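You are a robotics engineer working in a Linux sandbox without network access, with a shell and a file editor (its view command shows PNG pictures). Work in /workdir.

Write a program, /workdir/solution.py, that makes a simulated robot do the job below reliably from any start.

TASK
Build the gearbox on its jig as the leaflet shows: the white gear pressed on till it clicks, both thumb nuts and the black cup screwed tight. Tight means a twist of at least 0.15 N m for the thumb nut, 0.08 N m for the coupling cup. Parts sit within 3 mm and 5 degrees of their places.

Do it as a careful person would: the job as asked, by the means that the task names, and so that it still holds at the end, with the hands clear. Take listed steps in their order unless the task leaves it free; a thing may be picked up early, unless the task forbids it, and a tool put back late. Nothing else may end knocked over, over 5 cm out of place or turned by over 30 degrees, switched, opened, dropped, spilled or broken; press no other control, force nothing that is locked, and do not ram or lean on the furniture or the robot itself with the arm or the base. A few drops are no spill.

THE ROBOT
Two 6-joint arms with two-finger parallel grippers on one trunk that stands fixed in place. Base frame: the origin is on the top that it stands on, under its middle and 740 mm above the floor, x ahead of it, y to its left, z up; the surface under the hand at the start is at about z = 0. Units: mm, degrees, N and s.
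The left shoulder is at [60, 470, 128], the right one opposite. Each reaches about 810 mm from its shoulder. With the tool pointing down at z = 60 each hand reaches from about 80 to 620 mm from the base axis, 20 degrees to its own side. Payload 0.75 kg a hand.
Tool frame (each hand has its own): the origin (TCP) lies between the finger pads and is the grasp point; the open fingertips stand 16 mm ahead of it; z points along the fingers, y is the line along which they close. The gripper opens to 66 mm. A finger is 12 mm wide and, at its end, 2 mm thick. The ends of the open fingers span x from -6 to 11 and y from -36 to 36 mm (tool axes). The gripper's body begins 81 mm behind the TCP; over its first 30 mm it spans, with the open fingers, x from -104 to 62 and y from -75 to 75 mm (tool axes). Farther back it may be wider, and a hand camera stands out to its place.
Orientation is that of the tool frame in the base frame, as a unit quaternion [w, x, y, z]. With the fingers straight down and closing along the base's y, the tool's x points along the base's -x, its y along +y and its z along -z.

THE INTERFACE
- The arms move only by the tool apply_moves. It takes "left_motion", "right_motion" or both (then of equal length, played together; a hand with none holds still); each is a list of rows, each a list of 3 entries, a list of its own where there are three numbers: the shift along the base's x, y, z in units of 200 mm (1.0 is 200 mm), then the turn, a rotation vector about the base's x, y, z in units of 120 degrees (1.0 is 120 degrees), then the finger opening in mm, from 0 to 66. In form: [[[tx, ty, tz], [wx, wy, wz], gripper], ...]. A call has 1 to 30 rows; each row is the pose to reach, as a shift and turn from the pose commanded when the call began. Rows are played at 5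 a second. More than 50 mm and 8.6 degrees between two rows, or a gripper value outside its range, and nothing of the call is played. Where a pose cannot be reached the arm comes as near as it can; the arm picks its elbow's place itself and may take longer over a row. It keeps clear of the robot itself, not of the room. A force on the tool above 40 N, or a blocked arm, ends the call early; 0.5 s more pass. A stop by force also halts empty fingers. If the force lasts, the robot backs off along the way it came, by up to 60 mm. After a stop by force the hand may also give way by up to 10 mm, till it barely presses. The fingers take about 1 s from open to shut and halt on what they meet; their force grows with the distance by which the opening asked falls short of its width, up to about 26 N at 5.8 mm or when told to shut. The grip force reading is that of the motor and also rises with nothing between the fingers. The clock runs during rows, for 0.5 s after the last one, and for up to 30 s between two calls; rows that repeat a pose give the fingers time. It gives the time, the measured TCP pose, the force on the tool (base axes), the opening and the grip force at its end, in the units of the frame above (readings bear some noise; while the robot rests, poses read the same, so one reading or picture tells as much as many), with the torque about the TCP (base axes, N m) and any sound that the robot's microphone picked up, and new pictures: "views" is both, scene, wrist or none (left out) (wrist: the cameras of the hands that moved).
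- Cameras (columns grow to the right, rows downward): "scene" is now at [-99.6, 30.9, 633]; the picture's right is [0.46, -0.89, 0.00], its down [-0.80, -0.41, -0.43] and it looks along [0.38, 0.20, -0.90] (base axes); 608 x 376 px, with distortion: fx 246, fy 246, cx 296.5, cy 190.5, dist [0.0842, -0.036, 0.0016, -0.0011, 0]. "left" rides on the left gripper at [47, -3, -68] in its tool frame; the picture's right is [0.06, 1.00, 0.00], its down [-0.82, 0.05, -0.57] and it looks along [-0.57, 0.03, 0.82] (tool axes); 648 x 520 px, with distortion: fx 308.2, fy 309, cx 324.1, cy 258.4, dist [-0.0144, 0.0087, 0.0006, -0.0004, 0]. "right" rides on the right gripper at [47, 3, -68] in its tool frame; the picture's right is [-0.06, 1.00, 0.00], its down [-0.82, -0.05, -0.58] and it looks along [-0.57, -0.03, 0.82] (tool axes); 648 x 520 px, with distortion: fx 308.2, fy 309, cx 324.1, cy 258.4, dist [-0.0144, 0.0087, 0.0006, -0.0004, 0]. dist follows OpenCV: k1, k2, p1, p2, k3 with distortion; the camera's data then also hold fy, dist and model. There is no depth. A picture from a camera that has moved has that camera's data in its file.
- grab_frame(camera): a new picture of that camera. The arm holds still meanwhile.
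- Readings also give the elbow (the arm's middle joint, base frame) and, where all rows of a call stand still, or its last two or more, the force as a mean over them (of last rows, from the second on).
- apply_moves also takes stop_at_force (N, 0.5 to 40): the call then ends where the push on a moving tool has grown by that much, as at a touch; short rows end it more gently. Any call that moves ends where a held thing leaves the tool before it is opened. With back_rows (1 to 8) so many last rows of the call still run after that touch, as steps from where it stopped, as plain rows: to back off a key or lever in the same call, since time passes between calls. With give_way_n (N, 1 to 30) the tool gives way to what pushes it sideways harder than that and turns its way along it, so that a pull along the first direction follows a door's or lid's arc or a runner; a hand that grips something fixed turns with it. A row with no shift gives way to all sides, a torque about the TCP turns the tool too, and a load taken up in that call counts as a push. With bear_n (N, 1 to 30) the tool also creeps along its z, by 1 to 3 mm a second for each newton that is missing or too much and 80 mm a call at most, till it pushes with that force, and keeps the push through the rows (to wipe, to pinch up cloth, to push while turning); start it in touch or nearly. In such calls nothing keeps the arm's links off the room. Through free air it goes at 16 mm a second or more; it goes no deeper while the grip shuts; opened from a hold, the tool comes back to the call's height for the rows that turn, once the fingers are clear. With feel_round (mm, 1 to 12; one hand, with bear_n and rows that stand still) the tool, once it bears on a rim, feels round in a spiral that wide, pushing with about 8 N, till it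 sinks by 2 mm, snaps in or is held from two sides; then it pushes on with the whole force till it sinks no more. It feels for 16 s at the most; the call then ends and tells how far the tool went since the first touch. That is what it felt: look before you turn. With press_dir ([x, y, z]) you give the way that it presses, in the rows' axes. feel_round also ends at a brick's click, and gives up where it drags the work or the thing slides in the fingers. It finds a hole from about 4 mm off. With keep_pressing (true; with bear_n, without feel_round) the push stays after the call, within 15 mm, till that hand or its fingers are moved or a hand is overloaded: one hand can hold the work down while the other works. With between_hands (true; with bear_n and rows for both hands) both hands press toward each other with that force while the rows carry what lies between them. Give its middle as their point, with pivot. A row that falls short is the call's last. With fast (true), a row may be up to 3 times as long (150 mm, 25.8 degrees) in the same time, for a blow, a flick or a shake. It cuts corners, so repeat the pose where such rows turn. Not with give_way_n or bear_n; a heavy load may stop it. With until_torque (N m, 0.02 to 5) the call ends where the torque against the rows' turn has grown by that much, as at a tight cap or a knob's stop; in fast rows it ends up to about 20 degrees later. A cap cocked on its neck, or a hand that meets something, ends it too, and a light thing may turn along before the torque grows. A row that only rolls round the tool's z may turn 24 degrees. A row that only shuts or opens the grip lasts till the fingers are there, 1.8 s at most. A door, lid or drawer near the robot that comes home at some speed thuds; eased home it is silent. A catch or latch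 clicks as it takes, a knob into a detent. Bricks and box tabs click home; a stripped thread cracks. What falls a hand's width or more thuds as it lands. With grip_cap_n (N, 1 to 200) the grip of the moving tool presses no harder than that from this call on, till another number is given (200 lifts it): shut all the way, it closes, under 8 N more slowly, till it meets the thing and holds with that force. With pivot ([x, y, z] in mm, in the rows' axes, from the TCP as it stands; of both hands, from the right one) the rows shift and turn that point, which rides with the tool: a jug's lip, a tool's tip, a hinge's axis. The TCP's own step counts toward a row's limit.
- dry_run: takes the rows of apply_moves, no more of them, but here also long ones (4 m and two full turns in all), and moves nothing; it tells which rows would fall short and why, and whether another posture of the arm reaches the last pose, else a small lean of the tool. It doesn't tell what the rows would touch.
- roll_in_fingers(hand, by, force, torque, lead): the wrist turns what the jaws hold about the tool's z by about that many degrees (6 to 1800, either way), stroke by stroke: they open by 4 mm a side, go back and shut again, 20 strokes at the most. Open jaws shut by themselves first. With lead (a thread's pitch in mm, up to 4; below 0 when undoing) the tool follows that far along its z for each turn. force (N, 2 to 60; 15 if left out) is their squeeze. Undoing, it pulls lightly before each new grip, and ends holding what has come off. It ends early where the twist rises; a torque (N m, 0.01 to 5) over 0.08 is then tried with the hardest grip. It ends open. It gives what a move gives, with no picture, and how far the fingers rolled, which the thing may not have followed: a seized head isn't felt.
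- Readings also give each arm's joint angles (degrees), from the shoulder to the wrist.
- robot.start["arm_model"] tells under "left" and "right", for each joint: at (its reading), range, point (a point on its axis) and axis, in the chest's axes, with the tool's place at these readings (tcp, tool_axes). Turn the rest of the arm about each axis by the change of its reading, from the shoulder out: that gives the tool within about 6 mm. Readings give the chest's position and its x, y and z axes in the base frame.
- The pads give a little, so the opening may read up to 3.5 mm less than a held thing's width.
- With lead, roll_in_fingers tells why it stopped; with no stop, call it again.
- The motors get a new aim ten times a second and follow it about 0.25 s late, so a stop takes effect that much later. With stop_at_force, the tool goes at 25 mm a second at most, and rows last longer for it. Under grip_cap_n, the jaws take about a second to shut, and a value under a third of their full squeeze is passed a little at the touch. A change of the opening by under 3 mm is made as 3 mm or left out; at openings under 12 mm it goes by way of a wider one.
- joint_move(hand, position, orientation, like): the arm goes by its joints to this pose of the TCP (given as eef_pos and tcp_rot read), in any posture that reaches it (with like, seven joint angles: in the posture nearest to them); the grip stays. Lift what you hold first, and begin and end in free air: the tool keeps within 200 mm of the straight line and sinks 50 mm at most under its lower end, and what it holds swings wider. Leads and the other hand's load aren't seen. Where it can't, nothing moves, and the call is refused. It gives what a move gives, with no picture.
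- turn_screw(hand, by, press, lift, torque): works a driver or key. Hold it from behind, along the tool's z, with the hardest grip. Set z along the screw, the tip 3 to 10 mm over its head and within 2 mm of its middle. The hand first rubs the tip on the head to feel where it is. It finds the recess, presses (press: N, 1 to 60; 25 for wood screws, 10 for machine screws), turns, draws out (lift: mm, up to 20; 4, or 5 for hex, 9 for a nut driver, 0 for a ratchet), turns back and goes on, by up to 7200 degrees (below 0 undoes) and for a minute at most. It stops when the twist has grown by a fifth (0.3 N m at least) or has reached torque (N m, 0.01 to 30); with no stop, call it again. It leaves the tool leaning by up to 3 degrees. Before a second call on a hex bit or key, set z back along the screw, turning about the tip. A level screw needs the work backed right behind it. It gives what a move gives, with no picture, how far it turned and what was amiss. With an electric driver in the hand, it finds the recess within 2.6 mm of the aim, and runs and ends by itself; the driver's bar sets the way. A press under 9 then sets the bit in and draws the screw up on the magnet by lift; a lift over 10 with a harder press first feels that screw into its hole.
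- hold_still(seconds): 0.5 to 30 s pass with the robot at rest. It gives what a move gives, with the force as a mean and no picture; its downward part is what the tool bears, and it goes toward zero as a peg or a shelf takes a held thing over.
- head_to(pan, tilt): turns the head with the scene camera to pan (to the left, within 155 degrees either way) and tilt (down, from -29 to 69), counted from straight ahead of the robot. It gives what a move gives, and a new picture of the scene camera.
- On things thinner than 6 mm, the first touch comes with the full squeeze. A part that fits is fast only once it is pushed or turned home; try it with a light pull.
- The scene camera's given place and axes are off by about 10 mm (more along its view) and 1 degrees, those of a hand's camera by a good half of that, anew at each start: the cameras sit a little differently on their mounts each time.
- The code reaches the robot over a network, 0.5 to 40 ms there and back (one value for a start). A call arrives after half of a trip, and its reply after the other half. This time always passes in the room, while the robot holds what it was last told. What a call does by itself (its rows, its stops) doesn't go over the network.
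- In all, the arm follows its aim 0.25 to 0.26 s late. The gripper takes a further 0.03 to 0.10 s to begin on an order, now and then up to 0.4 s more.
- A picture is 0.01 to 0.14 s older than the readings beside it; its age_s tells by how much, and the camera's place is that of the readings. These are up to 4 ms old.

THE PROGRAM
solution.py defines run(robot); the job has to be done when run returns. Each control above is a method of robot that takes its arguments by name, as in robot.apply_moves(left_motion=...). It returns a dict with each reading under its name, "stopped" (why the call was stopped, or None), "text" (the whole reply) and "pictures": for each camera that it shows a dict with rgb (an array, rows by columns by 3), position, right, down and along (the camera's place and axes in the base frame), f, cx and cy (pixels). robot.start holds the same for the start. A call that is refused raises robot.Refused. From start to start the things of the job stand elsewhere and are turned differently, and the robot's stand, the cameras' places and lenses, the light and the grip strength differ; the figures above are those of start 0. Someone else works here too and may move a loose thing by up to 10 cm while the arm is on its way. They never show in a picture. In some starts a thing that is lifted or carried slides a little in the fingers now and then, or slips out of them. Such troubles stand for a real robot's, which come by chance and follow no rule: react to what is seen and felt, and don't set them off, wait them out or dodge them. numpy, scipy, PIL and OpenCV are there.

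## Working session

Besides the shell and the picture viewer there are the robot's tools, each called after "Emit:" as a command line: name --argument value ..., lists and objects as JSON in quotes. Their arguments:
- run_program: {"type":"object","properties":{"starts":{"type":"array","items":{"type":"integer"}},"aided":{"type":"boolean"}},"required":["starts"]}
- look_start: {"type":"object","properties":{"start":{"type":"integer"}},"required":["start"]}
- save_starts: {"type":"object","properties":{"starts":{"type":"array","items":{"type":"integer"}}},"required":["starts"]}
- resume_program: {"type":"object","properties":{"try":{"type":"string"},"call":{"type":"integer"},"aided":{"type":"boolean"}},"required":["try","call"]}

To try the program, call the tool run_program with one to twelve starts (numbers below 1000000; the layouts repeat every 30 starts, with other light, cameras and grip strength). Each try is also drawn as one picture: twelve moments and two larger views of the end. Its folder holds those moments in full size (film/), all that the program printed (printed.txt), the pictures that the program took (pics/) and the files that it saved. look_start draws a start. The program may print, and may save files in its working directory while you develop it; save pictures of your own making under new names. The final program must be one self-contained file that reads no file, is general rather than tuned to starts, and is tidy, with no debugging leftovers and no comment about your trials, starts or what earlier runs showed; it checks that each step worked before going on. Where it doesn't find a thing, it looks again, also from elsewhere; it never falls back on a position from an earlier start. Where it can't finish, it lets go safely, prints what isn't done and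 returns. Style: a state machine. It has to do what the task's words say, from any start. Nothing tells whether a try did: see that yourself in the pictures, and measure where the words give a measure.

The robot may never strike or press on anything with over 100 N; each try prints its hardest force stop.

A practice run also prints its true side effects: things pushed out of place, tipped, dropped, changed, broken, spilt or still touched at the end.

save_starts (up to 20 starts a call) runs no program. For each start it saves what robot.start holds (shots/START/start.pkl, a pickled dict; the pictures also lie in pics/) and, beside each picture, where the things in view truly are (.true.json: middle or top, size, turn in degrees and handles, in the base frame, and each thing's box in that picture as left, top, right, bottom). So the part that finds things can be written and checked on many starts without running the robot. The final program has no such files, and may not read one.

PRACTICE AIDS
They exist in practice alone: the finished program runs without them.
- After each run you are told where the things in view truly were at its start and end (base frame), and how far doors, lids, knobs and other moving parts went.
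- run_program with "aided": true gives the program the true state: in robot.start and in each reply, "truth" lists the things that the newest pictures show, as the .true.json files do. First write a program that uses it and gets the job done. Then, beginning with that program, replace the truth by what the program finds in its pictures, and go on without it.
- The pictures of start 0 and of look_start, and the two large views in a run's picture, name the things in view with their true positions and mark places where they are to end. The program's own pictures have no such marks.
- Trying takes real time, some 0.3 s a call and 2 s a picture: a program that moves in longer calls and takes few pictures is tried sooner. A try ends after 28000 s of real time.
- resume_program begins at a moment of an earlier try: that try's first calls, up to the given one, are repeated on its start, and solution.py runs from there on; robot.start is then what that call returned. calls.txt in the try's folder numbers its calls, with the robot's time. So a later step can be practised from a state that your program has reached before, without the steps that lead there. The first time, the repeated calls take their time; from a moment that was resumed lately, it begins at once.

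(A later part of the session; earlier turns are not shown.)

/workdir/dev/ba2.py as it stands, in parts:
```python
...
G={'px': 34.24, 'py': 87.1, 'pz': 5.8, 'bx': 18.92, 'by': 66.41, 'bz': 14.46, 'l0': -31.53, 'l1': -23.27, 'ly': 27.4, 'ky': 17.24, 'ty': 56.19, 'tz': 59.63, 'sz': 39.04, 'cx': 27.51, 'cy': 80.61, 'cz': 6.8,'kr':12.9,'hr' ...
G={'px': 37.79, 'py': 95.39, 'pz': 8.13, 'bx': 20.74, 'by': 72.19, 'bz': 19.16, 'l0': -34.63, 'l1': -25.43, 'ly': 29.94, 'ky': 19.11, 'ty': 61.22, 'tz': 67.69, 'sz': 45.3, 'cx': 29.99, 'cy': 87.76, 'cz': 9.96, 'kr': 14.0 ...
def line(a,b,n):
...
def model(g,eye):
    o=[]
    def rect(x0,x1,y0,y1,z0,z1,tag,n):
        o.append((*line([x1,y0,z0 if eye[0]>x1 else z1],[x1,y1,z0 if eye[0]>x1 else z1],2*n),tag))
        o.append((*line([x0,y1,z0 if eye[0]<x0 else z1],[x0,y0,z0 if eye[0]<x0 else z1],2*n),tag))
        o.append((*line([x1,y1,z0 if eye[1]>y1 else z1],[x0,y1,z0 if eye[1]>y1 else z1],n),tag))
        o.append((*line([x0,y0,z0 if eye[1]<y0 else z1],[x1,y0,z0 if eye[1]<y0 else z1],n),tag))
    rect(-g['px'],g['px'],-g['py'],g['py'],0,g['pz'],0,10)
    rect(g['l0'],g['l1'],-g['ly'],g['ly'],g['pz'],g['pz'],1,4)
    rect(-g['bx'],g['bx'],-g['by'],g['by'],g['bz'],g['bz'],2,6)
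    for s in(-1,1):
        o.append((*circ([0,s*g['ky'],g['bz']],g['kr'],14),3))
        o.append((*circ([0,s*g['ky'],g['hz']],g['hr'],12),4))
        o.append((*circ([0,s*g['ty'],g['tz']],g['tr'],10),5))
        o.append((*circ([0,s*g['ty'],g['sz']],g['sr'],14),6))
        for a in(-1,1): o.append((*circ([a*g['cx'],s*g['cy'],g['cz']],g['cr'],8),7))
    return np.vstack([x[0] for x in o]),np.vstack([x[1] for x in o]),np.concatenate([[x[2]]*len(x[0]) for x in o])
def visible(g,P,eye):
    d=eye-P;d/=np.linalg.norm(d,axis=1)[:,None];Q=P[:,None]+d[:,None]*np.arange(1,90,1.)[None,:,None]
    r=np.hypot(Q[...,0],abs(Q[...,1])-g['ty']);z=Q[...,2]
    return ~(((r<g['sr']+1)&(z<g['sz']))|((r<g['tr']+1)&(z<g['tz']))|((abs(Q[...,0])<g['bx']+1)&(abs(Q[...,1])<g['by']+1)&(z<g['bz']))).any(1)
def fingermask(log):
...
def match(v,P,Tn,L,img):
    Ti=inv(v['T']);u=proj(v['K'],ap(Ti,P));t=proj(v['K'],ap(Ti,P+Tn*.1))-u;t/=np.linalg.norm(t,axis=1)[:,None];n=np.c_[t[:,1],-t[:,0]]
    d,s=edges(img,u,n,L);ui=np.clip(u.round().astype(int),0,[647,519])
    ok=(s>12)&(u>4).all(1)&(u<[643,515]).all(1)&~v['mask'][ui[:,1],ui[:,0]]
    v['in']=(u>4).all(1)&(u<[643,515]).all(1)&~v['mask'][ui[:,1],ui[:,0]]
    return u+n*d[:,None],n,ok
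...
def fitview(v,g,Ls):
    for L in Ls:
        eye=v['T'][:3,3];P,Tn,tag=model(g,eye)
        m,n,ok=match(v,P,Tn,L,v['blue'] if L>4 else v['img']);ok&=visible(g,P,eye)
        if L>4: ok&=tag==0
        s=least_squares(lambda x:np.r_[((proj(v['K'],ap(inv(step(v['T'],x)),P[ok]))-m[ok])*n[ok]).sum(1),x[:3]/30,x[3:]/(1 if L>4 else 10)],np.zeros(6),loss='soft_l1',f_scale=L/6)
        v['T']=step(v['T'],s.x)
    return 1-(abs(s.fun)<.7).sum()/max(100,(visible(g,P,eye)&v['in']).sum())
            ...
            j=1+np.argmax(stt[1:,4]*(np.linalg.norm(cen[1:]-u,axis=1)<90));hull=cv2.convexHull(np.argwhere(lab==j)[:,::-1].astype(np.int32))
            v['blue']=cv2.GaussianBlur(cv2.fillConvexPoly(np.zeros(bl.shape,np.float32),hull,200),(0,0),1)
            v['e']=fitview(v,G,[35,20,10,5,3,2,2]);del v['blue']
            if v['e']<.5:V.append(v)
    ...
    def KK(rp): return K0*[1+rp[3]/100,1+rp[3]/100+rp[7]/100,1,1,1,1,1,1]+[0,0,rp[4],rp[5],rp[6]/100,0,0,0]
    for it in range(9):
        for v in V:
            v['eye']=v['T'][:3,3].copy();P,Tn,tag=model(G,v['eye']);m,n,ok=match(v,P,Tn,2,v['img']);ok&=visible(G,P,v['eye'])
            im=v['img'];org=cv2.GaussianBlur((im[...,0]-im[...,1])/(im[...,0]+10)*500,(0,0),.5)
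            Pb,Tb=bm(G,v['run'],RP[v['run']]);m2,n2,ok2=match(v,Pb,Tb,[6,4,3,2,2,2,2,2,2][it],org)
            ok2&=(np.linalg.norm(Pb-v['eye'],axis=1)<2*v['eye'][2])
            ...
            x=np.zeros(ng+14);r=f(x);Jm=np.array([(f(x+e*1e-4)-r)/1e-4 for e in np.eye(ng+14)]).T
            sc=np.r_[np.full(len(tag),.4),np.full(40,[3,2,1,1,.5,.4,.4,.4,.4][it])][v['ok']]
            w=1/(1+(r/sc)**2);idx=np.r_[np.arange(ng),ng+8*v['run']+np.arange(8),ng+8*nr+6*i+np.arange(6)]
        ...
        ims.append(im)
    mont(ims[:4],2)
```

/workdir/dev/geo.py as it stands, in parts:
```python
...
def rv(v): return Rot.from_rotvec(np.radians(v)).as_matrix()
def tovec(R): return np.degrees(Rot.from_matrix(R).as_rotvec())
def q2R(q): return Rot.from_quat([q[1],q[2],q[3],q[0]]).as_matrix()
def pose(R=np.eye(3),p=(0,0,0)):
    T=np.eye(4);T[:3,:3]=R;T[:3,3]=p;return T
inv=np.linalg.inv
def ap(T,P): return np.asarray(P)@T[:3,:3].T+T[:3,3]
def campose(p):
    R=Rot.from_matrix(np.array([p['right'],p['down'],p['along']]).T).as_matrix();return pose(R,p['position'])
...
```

View /workdir/v/a.png

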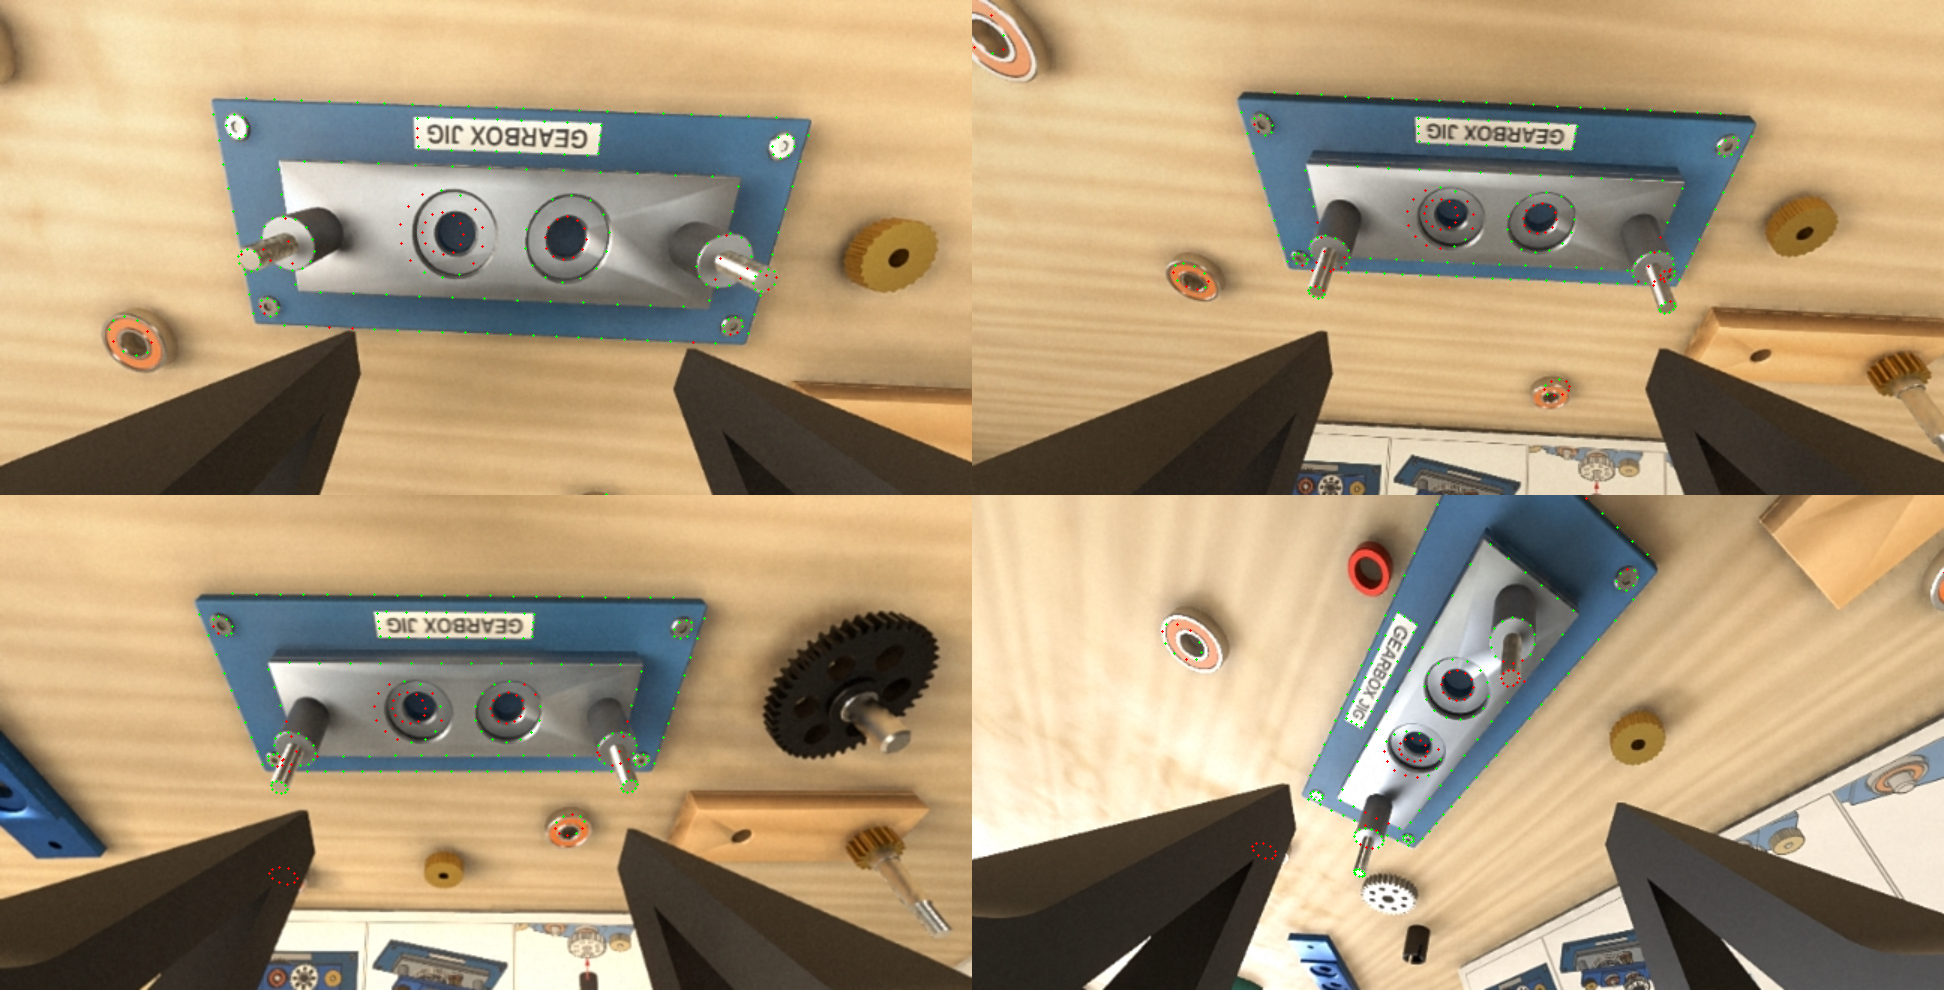

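```bash
cd /workdir && python3 - <<'E'
s=open('dev/ba2.py').read()
s=s.replace("'orr': 11.08}","'orr': 11.08,'k0':2.0,'lo':-2.,'to':0.,'bo':0.}")
s=s.replace("s[0]-65","s[0]-70")
s=s.replace("s*g['ky']","s*g['ky']+g['k0']").replace("-g['ly'],g['ly']","g['lo']-g['ly'],g['lo']+g['ly']").replace("s*g['ty'],","s*g['ty']+g['to'],").replace("-g['by'],g['by']","g['bo']-g['by'],g['bo']+g['by']")
s=s.replace("(im[...,0]-im[...,1])/(im[...,0]+10)*500","(im[...,1]-im[...,0])*2")
s=s.replace("if L>4: ok&=tag==0","if L>8: ok&=tag==0").replace("v['blue'] if L>4","v['blue'] if L>8").replace("[35,20,10,5,3,2,2]","[60,35,20,10,7,5,3,2,2]")
s=s.replace("ims[:4],2","ims[:2],2").replace("range(9)","range(16)").replace("2,2,2,2,2,2][it]","2,2,2,2,2,2][min(it,8)]").replace(".4,.4,.4,.4][it]",".4,.4,.4,.4][min(it,8)]")
s=s.replace("np.full(len(tag),.4)","np.full(len(tag),1 if it<6 else .4)")
open('dev/ba2.py','w').write(s)
E
time python3 dev/ba2.py 2>&1 | grep -v "^[0-9] "
```

```text
/workdir/dev/ba2.py:38: RuntimeWarning: invalid value encountered in cast
  d,s=edges(img,u,n,L);ui=np.clip(u.round().astype(int),0,[647,519])
drop 0 2 0.5868544600938967
drop 0 4 0.7526315789473684
drop 0 8 0.5061728395061729
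drop 0 16 0.7652582159624413
drop 3 3 0.6455026455026456
drop 3 4 0.7433155080213903
drop 3 8 0.8009478672985781
drop 3 18 0.7918552036199095
drop 3 19 0.8926553672316384
drop 7 4 0.7247191011235955
drop 7 6 0.7674418604651163
drop 7 8 0.8101851851851851
drop 7 15 0.7912621359223301
drop 7 18 0.8035714285714286
drop 10 2 0.6768292682926829
drop 10 3 0.7345679012345678
drop 10 4 0.7540106951871658
drop 10 6 0.5629139072847682
drop 10 7 0.7735849056603774
drop 10 8 0.7777777777777778
drop 10 12 0.7621359223300971
drop 10 18 0.784037558685446
10 0.18500430881975832 96.12732371971946
11 0.1842771321535283 96.12894079827662
12 0.18355046212673465 96.13095378126097
13 0.18278171122073855 96.13689531854311
14 0.18260376155375105 96.13865435110293
15 0.18259525299073792 96.14136910619592
{'px': 38.09, 'py': 96.14, 'pz': 7.22, 'bx': 20.85, 'by': 72.31, 'bz': 19.14, 'l0': -34.78, 'l1': -25.55, 'ly': 30.31, 'ky': 18.87, 'ty': 61.49, 'tz': 67.53, 'sz': 45.11, 'cx': 30.18, 'cy': 88.45, 'cz': 9.01, 'kr': 13.92, 'hr': 6.97, 'hz': 15.0, 'tr': 2.63, 'sr': 7.42, 'cr': 3.48, 'orr': 9.4, 'k0': 2.66, 'lo': -0.09, 'to': 0.89, 'bo': 0.82}
[[ 1.89 -0.11 -0.14  0.08 -0.52 -1.6   0.36  0.02]
 [ 1.96  0.46 -0.03  0.12 -0.44 -0.89  0.09  0.07]
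 [ 1.62 -0.2   0.09  0.22 -0.84 -0.8   0.25 -0.  ]
 [ 2.01 -0.04  0.    0.03 -0.69 -2.16  0.29  0.1 ]]
real	0m40.350s
user	0m40.330s
sys	0m0.257s
```

View /workdir/v/a.png

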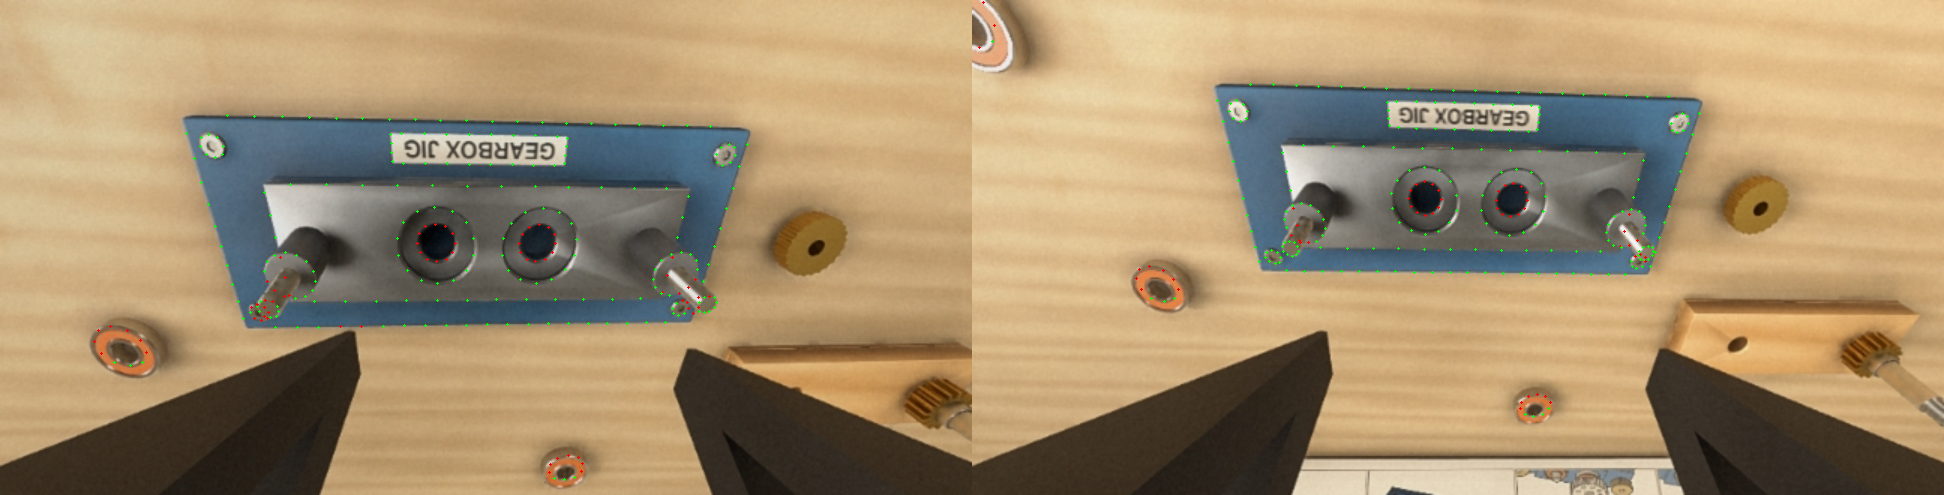

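```bash
cd /workdir && python3 - <<'E'
s=open('dev/ba2.py').read()
s=s.replace("n=np.c_[t[:,1],-t[:,0]]","n=np.c_[-t[:,1],t[:,0]]")
s=s.replace("hull,200)","hull,-200)")
s=s.replace("'orr': 11.08,'k0':2.0,'lo':-2.,'to':0.,'bo':0.}","'orr': 11.08,'k0':2.6,'lo':0.,'to':0.8,'bo':0.8}").replace("'pz': 8.13","'pz': 7.2")
s=s.replace("&(z<g['bz']))).any(1)","&(z<g['bz'])&(np.hypot(Q[...,0],abs(Q[...,1]-g['k0'])-g['ky'])>g['kr']))).any(1)")
open('dev/ba2.py','w').write(s)
E
time python3 dev/ba2.py 2>&1 | grep -v "^[0-9] "
cat > dev/kin1.py <<'E'
import sys;sys.path.insert(0,'dev')
from geo import *
V,G,RP=pickle.load(open('dev/ba2.pkl','rb'))
for ri,st in enumerate([0,3,7,10][:2]):
    log=pickle.load(open(f'runs/005_start{st}/log.pkl','rb'))
    for v in V:
        if v['run']!=ri: continue
        d=log[v['k']];Tn=campose(d['pictures']['left']);Tt=pose(p=v['J']-[RP[ri,0],RP[ri,1],0])@v['T']
        Tr=pose(q2R(d['left_tcp_rot']),d['left_eef_pos']);X=inv(Tr)@Tn
        print(v['k'],'cam',Tt[:3,3]-Tn[:3,3],tovec(Tt[:3,:3]@Tn[:3,:3].T),'tcp',(Tt@inv(X))[:3,3]-Tr[:3,3],np.array(d['left_joint angles']),'lag',Tr[:3,3]-d['cmd'][0],tovec(Tr[:3,:3]@d['cmd'][1].T))
    print(X)
E
python3 dev/kin1.py
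```

```text
/workdir/dev/ba2.py:38: RuntimeWarning: invalid value encountered in cast
  d,s=edges(img,u,n,L);ui=np.clip(u.round().astype(int),0,[647,519])
drop 0 4 0.7605633802816901
drop 0 8 0.6032608695652174
drop 0 16 0.7717842323651453
drop 3 3 0.6355140186915889
drop 3 4 0.75
drop 3 8 0.7947598253275109
drop 3 18 0.8040816326530612
drop 3 19 0.8793969849246231
drop 7 4 0.6871794871794872
drop 7 6 0.78099173553719
drop 7 8 0.8318965517241379
drop 7 15 0.7807017543859649
drop 7 18 0.8185483870967742
drop 10 2 0.7863636363636364
drop 10 3 0.7359550561797753
drop 10 4 0.7536231884057971
drop 10 6 0.6685714285714286
drop 10 7 0.7415254237288136
drop 10 8 0.7612612612612613
drop 10 12 0.8043478260869565
drop 10 18 0.8235294117647058
10 0.19589824974536615 96.012301189861
11 0.19541472196577486 96.01549319703228
12 0.1946837157011093 96.01618689507389
13 0.19463865458964585 96.01488263811872
14 0.19451570510863747 96.01475618965347
15 0.19470572471618736 96.015398083192
{'px': 38.02, 'py': 96.02, 'pz': 7.67, 'bx': 20.82, 'by': 72.24, 'bz': 19.56, 'l0': -34.74, 'l1': -25.52, 'ly': 30.27, 'ky': 18.85, 'ty': 61.42, 'tz': 67.98, 'sz': 45.54, 'cx': 30.15, 'cy': 88.37, 'cz': 9.41, 'kr': 13.89, 'hr': 6.96, 'hz': 14.83, 'tr': 2.62, 'sr': 7.41, 'cr': 3.48, 'orr': 10.81, 'k0': 2.62, 'lo': -0.1, 'to': 0.87, 'bo': 0.8}
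[[ 5.38 -0.02 -0.18  0.28 -0.48 -0.99  0.27  0.01]
 [ 5.36  0.26  0.02  0.48 -0.33 -0.8   0.18  0.06]
 [ 4.81 -0.04  0.01  0.4  -0.8  -0.43  0.18 -0.  ]
 [ 5.27 -0.08  0.01  0.1  -0.59 -0.95  0.08  0.02]]
0 cam [-8.59 -4.38 -2.41] [-0.94 -0.1  -2.1 ] tcp [-8.37 -7.22 -2.37] [ 36.5  -9.8   0.   84.   -0.1 106.5  36.3] lag [0. 0. 0.] [0. 0. 0.]
1 cam [-8.67 -4.85 -1.72] [-1.41 -0.21 -1.52] tcp [-8.33 -7.55 -1.66] [34.5 12.4  0.  94.3  7.1 84.1 33.1] lag [-2.4   1.    1.97] [ 0.01 -0.41  0.11]
2 cam [-8.35 -5.28 -2.13] [-1.2  -0.28 -1.52] tcp [-7.99 -7.8  -1.96] [36.1 12.4  0.  98.   6.7 76.1 33.9] lag [-2.6   2.46 -0.63] [-0.08 -0.02 -0.11]
3 cam [-8.54 -4.73 -4.18] [-0.94  0.01 -1.72] tcp [-8.3  -7.26 -4.32] [ 44.5   7.4   0.  101.6  -4.3  74.6  45.5] lag [-0.7  -0.21 -5.48] [ 0.32  0.72 -0.19]
5 cam [-9.7   2.82 -4.66] [-0.49 -0.26 -1.73] tcp [-10.83   1.27  -4.11] [ 39.7 -12.3   0.  116.8  -0.5  65.5 -20.1] lag [-2.65  3.15 -5.68] [0.17 1.32 0.07]
6 cam [-7.34  6.12 -4.22] [-0.46 -0.02 -1.71] tcp [-8.77  5.38 -3.83] [ 44.8  -1.4   0.  102.8  -1.6  75.2 -44.4] lag [-3.02  2.28 -1.48] [-0.26  0.93  0.39]
7 cam [-7.27  5.87 -5.03] [-0.62 -0.82 -1.52] tcp [-8.2   5.27 -4.33] [ 27.4  -3.9   0.  113.1  15.7  65.4 -68.6] lag [-0.49 -1.64 -2.64] [ 0.42  1.51 -0.29]
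9 cam [ 1.79  8.57 -2.43] [-0.31  0.21 -1.73] tcp [ 0.87  9.04 -2.21] [ 49.4   0.9   0.  102.2  -8.8  74.  -98.1] lag [-3.56  2.17 -1.65] [0.55 1.6  0.44]
10 cam [ 5.47  6.02 -3.13] [-0.75 -0.03 -1.73] tcp [ 5.47  6.7  -3.14] [  40.5   10.1    0.    89.9    1.4   83.1 -139.7] lag [-2.31  2.91 -0.88] [1.22 1.2  0.09]
11 cam [ 5.61  5.99 -2.75] [-0.42 -0.09 -1.62] tcp [ 5.59  6.59 -2.78] [  43.4   -2.8    0.   115.5   -2.6   61.3 -135.5] lag [ 0.22  2.33 -2.74] [1.25 1.71 0.14]
12 cam [-2.54  8.95 -2.1 ] [-0.62  0.65 -1.74] tcp [-4.15  8.95 -1.53] [ 44.7  15.8   0.   87.9  -6.8  88.  -74.7] lag [-2.28  1.96 -1.21] [ 0.18  1.25 -0.17]
13 cam [-9.29  2.04 -4.79] [-0.53 -0.91 -1.48] tcp [-10.08   0.82  -3.76] [ 25.8 -12.7   0.  121.3  17.7  59.7 -41.9] lag [-1.33  1.2  -2.45] [ 0.06  1.23 -0.42]
14 cam [-8.17 -5.86 -3.91] [-0.44 -0.26 -1.79] tcp [-7.98 -8.19 -3.62] [ 46.9 -12.    0.  116.5  -6.8  64.1  49.4] lag [-3.33  3.36 -2.47] [0.2  0.07 0.25]
15 cam [-4.24 -7.97 -2.19] [-0.75 -0.32 -1.68] tcp [ -3.29 -10.2   -2.19] [ 42.4  -1.3   0.  108.4  -1.3  65.7  72.4] lag [-3.26  1.91 -2.31] [ 0.5  -0.11 -0.36]
17 cam [ 4.09 -5.94 -4.41] [-0.87  0.27 -1.75] tcp [ 5.67 -6.64 -5.31] [ 47.8  19.8   0.   77.3  -5.7  94.3 137.5] lag [-1.7   2.72 -1.29] [ 0.92  0.23 -0.33]
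18 cam [ 4.17 -7.01 -0.86] [-0.38 -0.65 -1.63] tcp [ 6.09 -7.75 -1.01] [ 43.3  -5.7   0.  118.1  -0.5  56.7 133.5] lag [-1.69  1.52 -4.02] [1.75 0.64 0.08]
19 cam [-2.27 -7.74 -4.96] [-0.67  0.24 -1.73] tcp [-1.02 -9.59 -5.69] [ 54.4  12.6   0.   95.6 -13.5  78.6 102.9] lag [-3.32  3.07 -1.45] [ 0.46 -0.09  0.08]
20 cam [-8.1  -5.72 -4.6 ] [-0.33 -0.03 -1.76] tcp [-8.03 -8.   -4.57] [ 53.4  -6.6   0.  115.1 -14.1  61.8  59.2] lag [-0.36 -0.1  -3.62] [0.74 0.08 0.22]
21 cam [-8.47 -5.09 -4.03] [-0.77 -0.03 -1.78] tcp [-8.26 -7.59 -4.08] [ 46.    2.1   0.  100.9  -5.9  76.1  47.3] lag [-2.81  2.72 -1.28] [ 0.25 -0.02 -0.1 ]
22 cam [-8.31 -5.01 -3.34] [-0.95 -0.32 -1.67] tcp [-7.95 -7.54 -3.06] [ 38.6   1.    0.  110.3   1.6  66.8  38.1] lag [-0.57  1.73 -5.19] [0.87 0.29 0.23]
[[  0.06  -0.82  -0.57  47.09]
 [  1.     0.05   0.03  -3.13]
 [  0.    -0.58   0.82 -68.3 ]
 [  0.     0.     0.     1.  ]]
0 cam [-3.03  8.95  4.83] [-0.05  2.82 -3.04] tcp [-6.37  6.49  2.6 ] [ 12.  -15.7   0.  100.5  -0.1  95.9  11.9] lag [0. 0. 0.] [0. 0. 0.]
1 cam [-1.05  8.62  7.2 ] [ 0.35  2.64 -3.04] tcp [-4.5   7.55  5.87] [ 28.3   8.2   0.  100.    5.9  83.5  26.8] lag [-0.3   0.1   2.87] [ 0.08 -0.29 -0.24]
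2 cam [-1.61  8.89  5.73] [ 0.63  2.48 -3.08] tcp [-4.88  7.87  4.23] [ 30.    8.3   0.  103.7   5.9  75.4  27.9] lag [0.2  0.76 0.37] [ 0.14  0.09 -0.24]
5 cam [ 5.13 11.3   2.58] [ 1.92  2.12 -2.94] tcp [ 0.52 11.59 -0.23] [ 31.4 -17.8   0.  122.1   1.   65.4 -29. ] lag [-2.55  1.25 -6.38] [ 0.16  1.06 -0.02]
6 cam [10.54  9.83  3.48] [ 1.99  2.34 -2.9 ] tcp [ 5.38 11.9   1.61] [ 38.3  -7.5   0.  109.6  -1.5  74.3 -51. ] lag [-2.82  2.68 -1.08] [-0.09  0.77  0.31]
7 cam [ 9.14  7.38 -0.01] [ 0.56  1.81 -3.62] tcp [ 3.42  7.93 -0.62] [ 18.2  -8.3   0.  117.5  16.8  67.2 -77.9] lag [-1.49  1.06 -0.44] [-0.15  0.96 -0.13]
9 cam [12.61  0.6   1.84] [ 2.65  2.15 -2.54] tcp [8.97 5.41 2.11] [  43.5   -4.8    0.   110.2   -8.4   71.4 -104.2] lag [-2.36  1.37 -8.45] [1.05 2.09 0.13]
10 cam [11.01 -3.44 -0.02] [ 1.4   2.45 -2.98] tcp [8.26 0.81 2.18] [  34.7    4.5    0.    97.5    1.4   81.2 -145.7] lag [-2.01  1.61 -1.68] [ 0.88  1.32 -0.02]
11 cam [10.17 -2.93 -0.19] [ 1.97  2.1  -2.83] tcp [7.34 1.56 1.16] [  36.    -8.5    0.   122.1   -1.1   60.3 -143.4] lag [-0.58  1.53 -3.64] [0.91 2.17 0.11]
12 cam [13.58  4.76  3.38] [ 1.88  2.96 -2.5 ] tcp [8.69 8.41 4.01] [ 39.6   9.7   0.   96.6  -7.7  84.8 -79.1] lag [-2.28  1.36 -1.21] [0.01 1.27 0.03]
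13 cam [ 4.61  9.55 -1.1 ] [ 0.5   1.42 -3.67] tcp [-0.51  8.14 -2.34] [ 15.8 -16.1   0.  124.6  19.7  62.6 -52.4] lag [-0.63  0.3  -2.55] [-0.21  0.97 -0.55]
14 cam [-3.08 10.22  1.12] [ 2.22  2.05 -2.78] tcp [-5.28  9.55 -1.13] [ 39.  -18.4   0.  122.3  -4.9  63.8  40.4] lag [-1.93  2.36 -1.77] [ 0.12  0.05 -0.1 ]
15 cam [-4.99  5.21  1.33] [ 1.86  2.07 -2.89] tcp [-6.28  4.98  0.33] [ 35.6  -7.    0.  114.8  -0.6  64.9  65.8] lag [-2.56  2.21 -2.51] [ 0.73 -0.15  0.01]
16 cam [-5.48 -0.09  0.48] [ 1.61  1.96 -3.04] tcp [-6.1   0.36  0.44] [ 31.  -10.6   0.  114.9   3.   67.1  89.7] lag [ 1.11 -0.92 -3.14] [ 1.14  0.42 -0.3 ]
17 cam [-1.19 -3.07  0.36] [ 1.72  2.72 -2.51] tcp [-1.11 -1.18  2.47] [ 43.3  12.9   0.   87.8  -6.7  90.4 133.7] lag [-2.    2.52 -1.99] [ 1.02  0.29 -0.08]
20 cam [-2.66 10.83  0.25] [ 2.84  1.71 -2.31] tcp [-4.18 10.88 -1.58] [ 47.2 -14.    0.  122.5 -12.9  60.2  52.3] lag [-0.86 -0.4  -2.82] [ 0.55 -0.03 -0.04]
21 cam [-2.69  9.73  3.61] [ 1.89  2.33 -2.67] tcp [-5.02  9.43  1.69] [ 40.2  -4.    0.  108.1  -6.   74.3  41.7] lag [-2.91  1.32 -0.98] [ 0.36 -0.25  0.01]
22 cam [-2.81  9.43  3.45] [ 1.18  2.3  -3.01] tcp [-5.62  8.4   1.56] [ 31.6  -4.3   0.  116.1   1.9  66.7  30.8] lag [-1.57  1.03 -3.09] [ 0.87  0.51 -0.01]
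[[  0.06  -0.82  -0.57  47.36]
 [  1.     0.05   0.03  -2.32]
 [  0.    -0.58   0.82 -68.14]
 [  0.     0.     0.     1.  ]]
real	0m41.784s
user	0m41.721s
sys	0m0.251s
```

```bash
cd /workdir && cat >> dev/geo.py <<'E'
def Rz(a): return rv([0,0,a])
def Ry(a): return rv([0,a,0])
E
cat > /tmp/k.py <<'E'
import sys;sys.path.insert(0,'dev')
from geo import *
for s in (0,1,2,13):
  d=pickle.load(open(f'shots/{s}/start.pkl','rb'))
  for side in('left','right'):
    m=d['arm_model'][side];P=np.array(m['point']);A=np.array(m['axis']);T=np.eye(4);out=[]
    for j in (0,1,3,4,5,6):
        out.append(np.r_[ap(T,P[j]),T[:3,:3]@A[j]])
        R=rv(-m['at'][j]*A[j]/np.linalg.norm(A[j]));T=T@pose(R,P[j]-R@P[j])
    print(side);print(np.array(out)[2 if s else 0:].round(3).tolist());print(ap(T,m['tcp']),(T[:3,:3]@np.array(m['tool_axes']).T).round(3).tolist())
E
python3 /tmp/k.py
```

```text
left
[[60.0, 470.0, -48.0, 0.0, 0.0, -1.0], [60.0, 470.0, 0.0, 0.0, 1.0, 0.0], [119.553, 469.981, 300.045, 0.0, 1.0, -0.0], [119.522, 469.978, 500.096, 0.0, -0.0, -1.0], [119.538, 470.057, 600.051, 0.0, 1.0, -0.0], [119.587, 470.004, 704.761, 0.0, -0.0, -1.0]]
[119.45 469.98 799.77] [[1.0, 0.001, -0.001], [-0.001, 1.0, 0.0], [0.001, -0.0, 1.0]]
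right
[[60.0, -470.0, -48.0, 0.0, 0.0, 1.0], [60.0, -470.0, 0.0, 0.0, 1.0, 0.0], [119.557, -470.008, 300.033, 0.0, 1.0, 0.0], [119.601, -470.028, 500.028, 0.0, 0.0, 1.0], [119.568, -470.038, 600.071, 0.0, 1.0, -0.0], [119.652, -470.027, 704.783, 0.0, 0.0, 1.0]]
[ 119.58 -470.04  799.79] [[1.0, -0.001, -0.001], [0.001, 1.0, 0.0], [0.001, -0.0, 1.0]]
left
[[119.59, 469.964, 299.982, -0.0, 1.0, 0.0], [119.579, 469.956, 499.937, -0.0, 0.0, -1.0], [119.536, 469.965, 599.972, -0.0, 1.0, -0.0], [119.552, 470.008, 704.784, -0.0, -0.0, -1.0]]
[119.5  470.01 799.69] [[1.0, 0.001, -0.001], [-0.001, 1.0, 0.0], [0.001, -0.0, 1.0]]
right
[[119.509, -470.008, 300.03, 0.0, 1.0, 0.0], [119.489, -470.028, 500.015, -0.0, 0.0, 1.0], [119.474, -470.038, 600.058, -0.0, 1.0, -0.0], [119.512, -469.95, 704.769, -0.0, 0.0, 1.0]]
[ 119.39 -469.99  799.78] [[1.0, -0.001, -0.001], [0.001, 1.0, 0.0], [0.001, -0.0, 1.0]]
left
[[119.546, 470.007, 300.044, -0.0, 1.0, 0.0], [119.591, 470.003, 500.053, 0.0, -0.0, -1.0], [119.554, 469.972, 600.033, -0.0, 1.0, 0.0], [119.584, 470.001, 704.742, 0.0, -0.0, -1.0]]
[119.49 470.02 799.75] [[1.0, 0.001, -0.001], [-0.001, 1.0, 0.0], [0.001, -0.0, 1.0]]
right
[[119.517, -469.994, 300.023, 0.0, 1.0, 0.0], [119.474, -469.989, 500.081, -0.0, 0.0, 1.0], [119.461, -470.033, 600.008, 0.0, 1.0, -0.0], [119.394, -469.964, 704.825, 0.0, -0.0, 1.0]]
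[ 119.31 -470.03  799.74] [[1.0, -0.001, -0.001], [0.001, 1.0, -0.0], [0.001, -0.0, 1.0]]
left
[[119.525, 469.979, 300.029, -0.0, 1.0, -0.0], [119.497, 469.976, 500.002, 0.0, -0.0, -1.0], [119.483, 469.975, 599.989, 0.0, 1.0, -0.0], [119.428, 469.953, 704.702, 0.0, -0.0, -1.0]]
[119.31 470.03 799.71] [[1.0, 0.001, -0.001], [-0.001, 1.0, 0.0], [0.001, -0.0, 1.0]]
right
[[119.538, -470.068, 300.036, -0.0, 1.0, 0.0], [119.543, -469.963, 500.033, 0.0, -0.0, 1.0], [119.601, -469.951, 600.046, 0.0, 1.0, 0.0], [119.62, -470.034, 704.763, 0.0, 0.0, 1.0]]
[ 119.57 -470.03  799.78] [[1.0, -0.001, -0.001], [0.001, 1.0, 0.0], [0.001, 0.0, 1.0]]
```

```bash
cd /workdir && cat >> dev/geo.py <<'E'
SH={'left':np.array([60,470,128.]),'right':np.array([60,-470,128.])}
LINKS=np.array([[0,0,0],[59.55,0,300],[0,0,200],[0,0,100],[0,0,104.75],[0,0,95.]])
AX=np.eye(3)[[2,1,1,2,1,2]]
def fk(side,q,full=False):
    R=np.eye(3);p=SH[side].copy();pts=[];axs=[]
    for a,l,x in zip(AX,LINKS,q):
        pts.append(p);axs.append(R@a);R=R@rv(a*x);p=p+R@l
    return (pose(R,p),np.array(pts),np.array(axs)) if full else pose(R,p)
def ik(side,T):
    w=T[:3,3]-199.75*T[:3,2]-SH[side];q1=np.arctan2(w[1],w[0]);r=np.hypot(w[0],w[1]);d=np.linalg.norm(w)
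    a=np.hypot(59.55,300);b=300;o=np.arctan2(59.55,300)
    q2=np.arctan2(r,w[2])-np.arccos(np.clip((a*a+d*d-b*b)/(2*a*d),-1,1))-o
    q3=np.pi-np.arccos(np.clip((a*a+b*b-d*d)/(2*a*b),-1,1))+o
    q=np.degrees([q1,q2,q3]);M=(Rz(q[0])@Ry(q[1]+q[2])).T@T[:3,:3]
    return np.r_[q,Rot.from_matrix(M).as_euler('ZYZ',degrees=True)]
def grav(side,q):
    T,P,A=fk(side,q,True);ms=[(.8,(P[1]+P[2])/2,1),(.3,(P[2]+P[3])/2,2),(.5,P[4],3),(.7,P[5],5)]
    return np.array([sum(A[j]@np.cross(c-P[j],[0,0,-9.81e-3*m]) for m,c,k in ms if k>=j) for j in range(6)])
E
cat > dev/kin1.py <<'E'
import sys;sys.path.insert(0,'dev')
from geo import *
from scipy.optimize import least_squares
V,G,RP=pickle.load(open('dev/ba2.pkl','rb'))
D=[]
for ri,st in enumerate([0,3,7,10]):
    log=pickle.load(open(f'runs/005_start{st}/log.pkl','rb'))
    Xs=np.mean([inv(pose(q2R(d['left_tcp_rot']),d['left_eef_pos']))@campose(d['pictures']['left']) for d in log],0)
    X=pose(Rot.from_matrix(Xs[:3,:3]).as_matrix(),Xs[:3,3]);print(X[:3,3],tovec(X[:3,:3]))
    for v in V:
        if v['run']!=ri: continue
        d=log[v['k']];Tn=campose(d['pictures']['left']);Tt=pose(p=v['J']-[5,0,-.3])@v['T']
        q=ik('left',Tn@inv(X));D.append((ri,q,Tt,X,grav('left',q),ik('left',pose(d['cmd'][1],d['cmd'][0]))-q,v['k'],np.array(d['left_joint angles'])))
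def res(x,mode):
    r=[]
    for ri,q,Tt,X,g,e,k,_ in D:
        p=x[12*ri:12*ri+12];c=x[48:]
        T=fk('left',q+p[:6]+(mode>0)*c[:6]*g+(mode>1)*c[6:12]*e)@pose(rv(p[9:]),p[6:9])@X
        Pj=ap(inv(Tt),[335,220,20])
        r+=list((ap(T,Pj)-ap(Tt,Pj)))+list(tovec(T[:3,:3]@Tt[:3,:3].T)*3)
    return np.r_[r,x[:48]*np.tile([.3]*6+[.1]*3+[.7]*3,4),x[48:]*.1]
for mode in(0,1,2):
    s=least_squares(res,np.zeros(60),args=(mode,),loss='soft_l1');print(mode);print(s.x.reshape(5,12));r=s.fun[:-60].reshape(-1,6)/[1,1,1,3,3,3];print(r.std(0),np.median(abs(r),0))
for d,x in list(zip(D,r))[:22]: print(d[0],d[6],d[1].round(1),x,'cmd-q',d[5])
E
python3 dev/kin1.py
```

```text
[ 46.98  -3.02 -68.14] [-28.08 -26.45  83.6 ]
[ 47.22  -2.63 -68.01] [-28.04 -26.47  83.6 ]
[ 46.83  -2.94 -68.11] [-28.09 -26.44  83.6 ]
[ 46.92  -2.94 -68.11] [-28.11 -26.45  83.66]
0
[[ 0.08 -0.41  0.49 -0.5  -0.65  1.65  6.63 -7.28  2.82  0.18 -0.01  0.28]
 [ 0.86  1.37 -1.76  0.01  3.15  3.32  6.51  3.42 -0.82  0.16  0.07  0.45]
 [ 0.16  0.2  -0.31  0.03  0.78  0.63  0.93  0.53 -2.74 -0.74 -0.08  0.11]
 [ 1.8  -0.75  1.24 -4.33 -0.76  0.51  1.06  0.14 -8.3   0.23 -0.22  0.09]
 [ 0.    0.    0.    0.    0.    0.    0.    0.    0.    0.    0.    0.  ]]
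[0.43 0.57 0.73 0.14 0.1  0.07] [0.17 0.19 0.29 0.07 0.07 0.04]
1
[[ 0.08 -0.45  0.58 -0.5  -0.72  1.65  6.63 -7.27  2.46  0.18 -0.    0.28]
 [ 0.86  1.33 -1.66  0.01  3.08  3.32  6.5   3.42 -1.17  0.15  0.08  0.45]
 [ 0.16  0.15 -0.21  0.03  0.71  0.63  0.92  0.54 -3.1  -0.75 -0.06  0.11]
 [ 1.8  -0.79  1.33 -4.33 -0.84  0.51  1.05  0.14 -8.67  0.23 -0.2   0.09]
 [-0.    0.01 -0.01 -0.33 -0.02  0.    0.    0.    0.    0.    0.    0.  ]]
[0.43 0.55 0.75 0.13 0.09 0.07] [0.21 0.21 0.34 0.07 0.06 0.03]
2
[[ 0.08 -0.48  0.62 -0.5  -0.75  1.65  6.65 -7.26  2.44  0.16  0.02  0.28]
 [ 0.86  1.31 -1.63  0.01  3.04  3.32  6.53  3.45 -1.21  0.14  0.1   0.45]
 [ 0.16  0.13 -0.17  0.03  0.68  0.63  0.93  0.58 -3.1  -0.78 -0.04  0.11]
 [ 1.79 -0.81  1.38 -4.33 -0.9   0.51  1.06  0.15 -8.77  0.22 -0.17  0.09]
 [-0.    0.02 -0.02 -0.4  -0.04  0.   -0.   -0.03 -0.05 -0.01 -0.06 -0.02]]
[0.42 0.55 0.74 0.13 0.09 0.07] [0.19 0.23 0.29 0.08 0.06 0.04]
0 0 [-36.6  -9.8  84.    0.1 106.5 -36.5] [ 1.1  -0.81 -0.82  0.01 -0.09  0.13] cmd-q [ 0.09 -0.03  0.06 -0.03 -0.05  0.15]
0 1 [-34.6  12.4  94.3  -7.1  84.1 -33.2] [-0.03 -0.4   0.42  0.1   0.    0.  ] cmd-q [ 0.23  0.8  -0.69 -0.19  0.29  0.29]
0 2 [-36.2  12.4  98.   -6.7  76.  -34.1] [-0.37 -0.17  0.52  0.03  0.03 -0.01] cmd-q [ 0.02  0.6  -0.96 -0.04  0.41 -0.17]
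0 3 [-44.5   7.4 101.5   4.4  74.6 -45.6] [-0.03 -0.18  0.44  0.05  0.1  -0.02] cmd-q [ 0.04 -0.74 -0.11  0.21  0.11 -0.19]
0 5 [-39.7 -12.3 116.8   0.6  65.4  20. ] [ 0.19 -0.06 -0.72 -0.05  0.05  0.  ] cmd-q [-0.56 -0.29 -0.68  0.82 -0.22 -0.73]
0 6 [-44.8  -1.4 102.7   1.7  75.2  44.4] [ 0.26  0.2   0.08 -0.16  0.05 -0.05] cmd-q [-0.34  0.3  -0.59  0.87 -0.15 -0.09]
0 7 [-27.4  -3.8 113.1 -15.7  65.3  68.5] [-0.12 -0.36  0.15 -0.06  0.19  0.07] cmd-q [ 0.19 -1.16  0.84  0.1  -1.12  0.19]
0 9 [-49.5   1.  102.2   8.8  73.9  97.9] [ 0.33  0.25 -0.16  0.03 -0.03 -0.06] cmd-q [-0.15 -0.34  0.21  0.84 -1.29 -0.1 ]
0 10 [-40.6  10.2  89.8  -1.4  83.1 139.6] [ 0.04 -0.14 -0.04  0.1  -0.04 -0.02] cmd-q [ 0.03 -0.51  0.43 -0.16 -1.52  0.12]
0 11 [-43.5  -2.7 115.5   2.6  61.3 135.3] [ 0.19  0.03  0.18  0.08 -0.08 -0.04] cmd-q [-0.37 -1.26  1.04  0.36 -1.78 -0.5 ]
0 12 [-44.8  15.9  87.8   6.7  88.   74.6] [ 0.4  -0.05  0.47 -0.12 -0.15 -0.01] cmd-q [-0.26 -0.18 -0.03  0.67 -0.67 -0.7 ]
0 13 [-25.8 -12.7 121.4 -17.7  59.6  41.9] [-0.22 -0.25 -0.33 -0.03  0.12  0.08] cmd-q [-0.44 -0.6   0.12  0.59 -0.85 -0.94]
0 14 [-47.  -12.  116.5   6.9  64.1 -49.6] [ 0.13  0.21 -0.48 -0.08  0.05 -0.  ] cmd-q [ 0.22  0.59 -1.05 -0.22  0.23  0.54]
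0 15 [-42.5  -1.4 108.4   1.3  65.6 -72.6] [-0.21  0.04 -0.2   0.06 -0.02 -0.03] cmd-q [ 0.36  0.35 -0.92 -0.44  0.31  0.18]
0 17 [ -47.9   19.9   77.3    5.8   94.3 -137.7] [ 0.16 -0.14  0.37  0.03 -0.04 -0.1 ] cmd-q [ 0.23 -0.   -0.41 -0.47 -0.44 -0.11]
0 18 [ -43.5   -5.7  118.1    0.6   56.7 -133.7] [-0.42  0.21  0.1  -0.07  0.16  0.04] cmd-q [ 0.75 -0.78  0.23 -1.31 -1.03  1.35]
0 19 [ -54.5   12.6   95.6   13.6   78.6 -103.1] [-0.02  0.33  0.34  0.07  0.14 -0.11] cmd-q [ 0.4   0.51 -1.11 -0.36  0.17  0.66]
0 20 [-53.5  -6.6 115.1  14.2  61.8 -59.4] [ 0.51  0.34 -0.38 -0.03  0.05 -0.07] cmd-q [ 0.36 -0.63 -0.03 -0.54 -0.15  0.82]
0 21 [-46.1   2.  100.9   6.   76.1 -47.4] [ 0.08  0.11 -0.01  0.02  0.07 -0.04] cmd-q [ 0.15  0.59 -0.92 -0.18  0.22  0.17]
0 22 [-38.6   0.9 110.3  -1.5  66.7 -38.2] [-0.17 -0.23  0.26  0.1   0.07  0.04] cmd-q [ 0.15 -0.51 -0.37 -0.52  0.19  0.48]
1 0 [-12.  -15.8 100.6   0.1  95.8 -11.9] [-1.08  2.86  0.16  0.33 -0.05  0.14] cmd-q [-0.08  0.07 -0.1   0.08  0.   -0.03]
1 1 [-28.3   8.1 100.1  -5.9  83.4 -26.8] [-0.67  0.57 -1.67 -0.24 -0.01 -0.01] cmd-q [ 0.1   0.43  0.05 -0.15 -0.23 -0.05]
```

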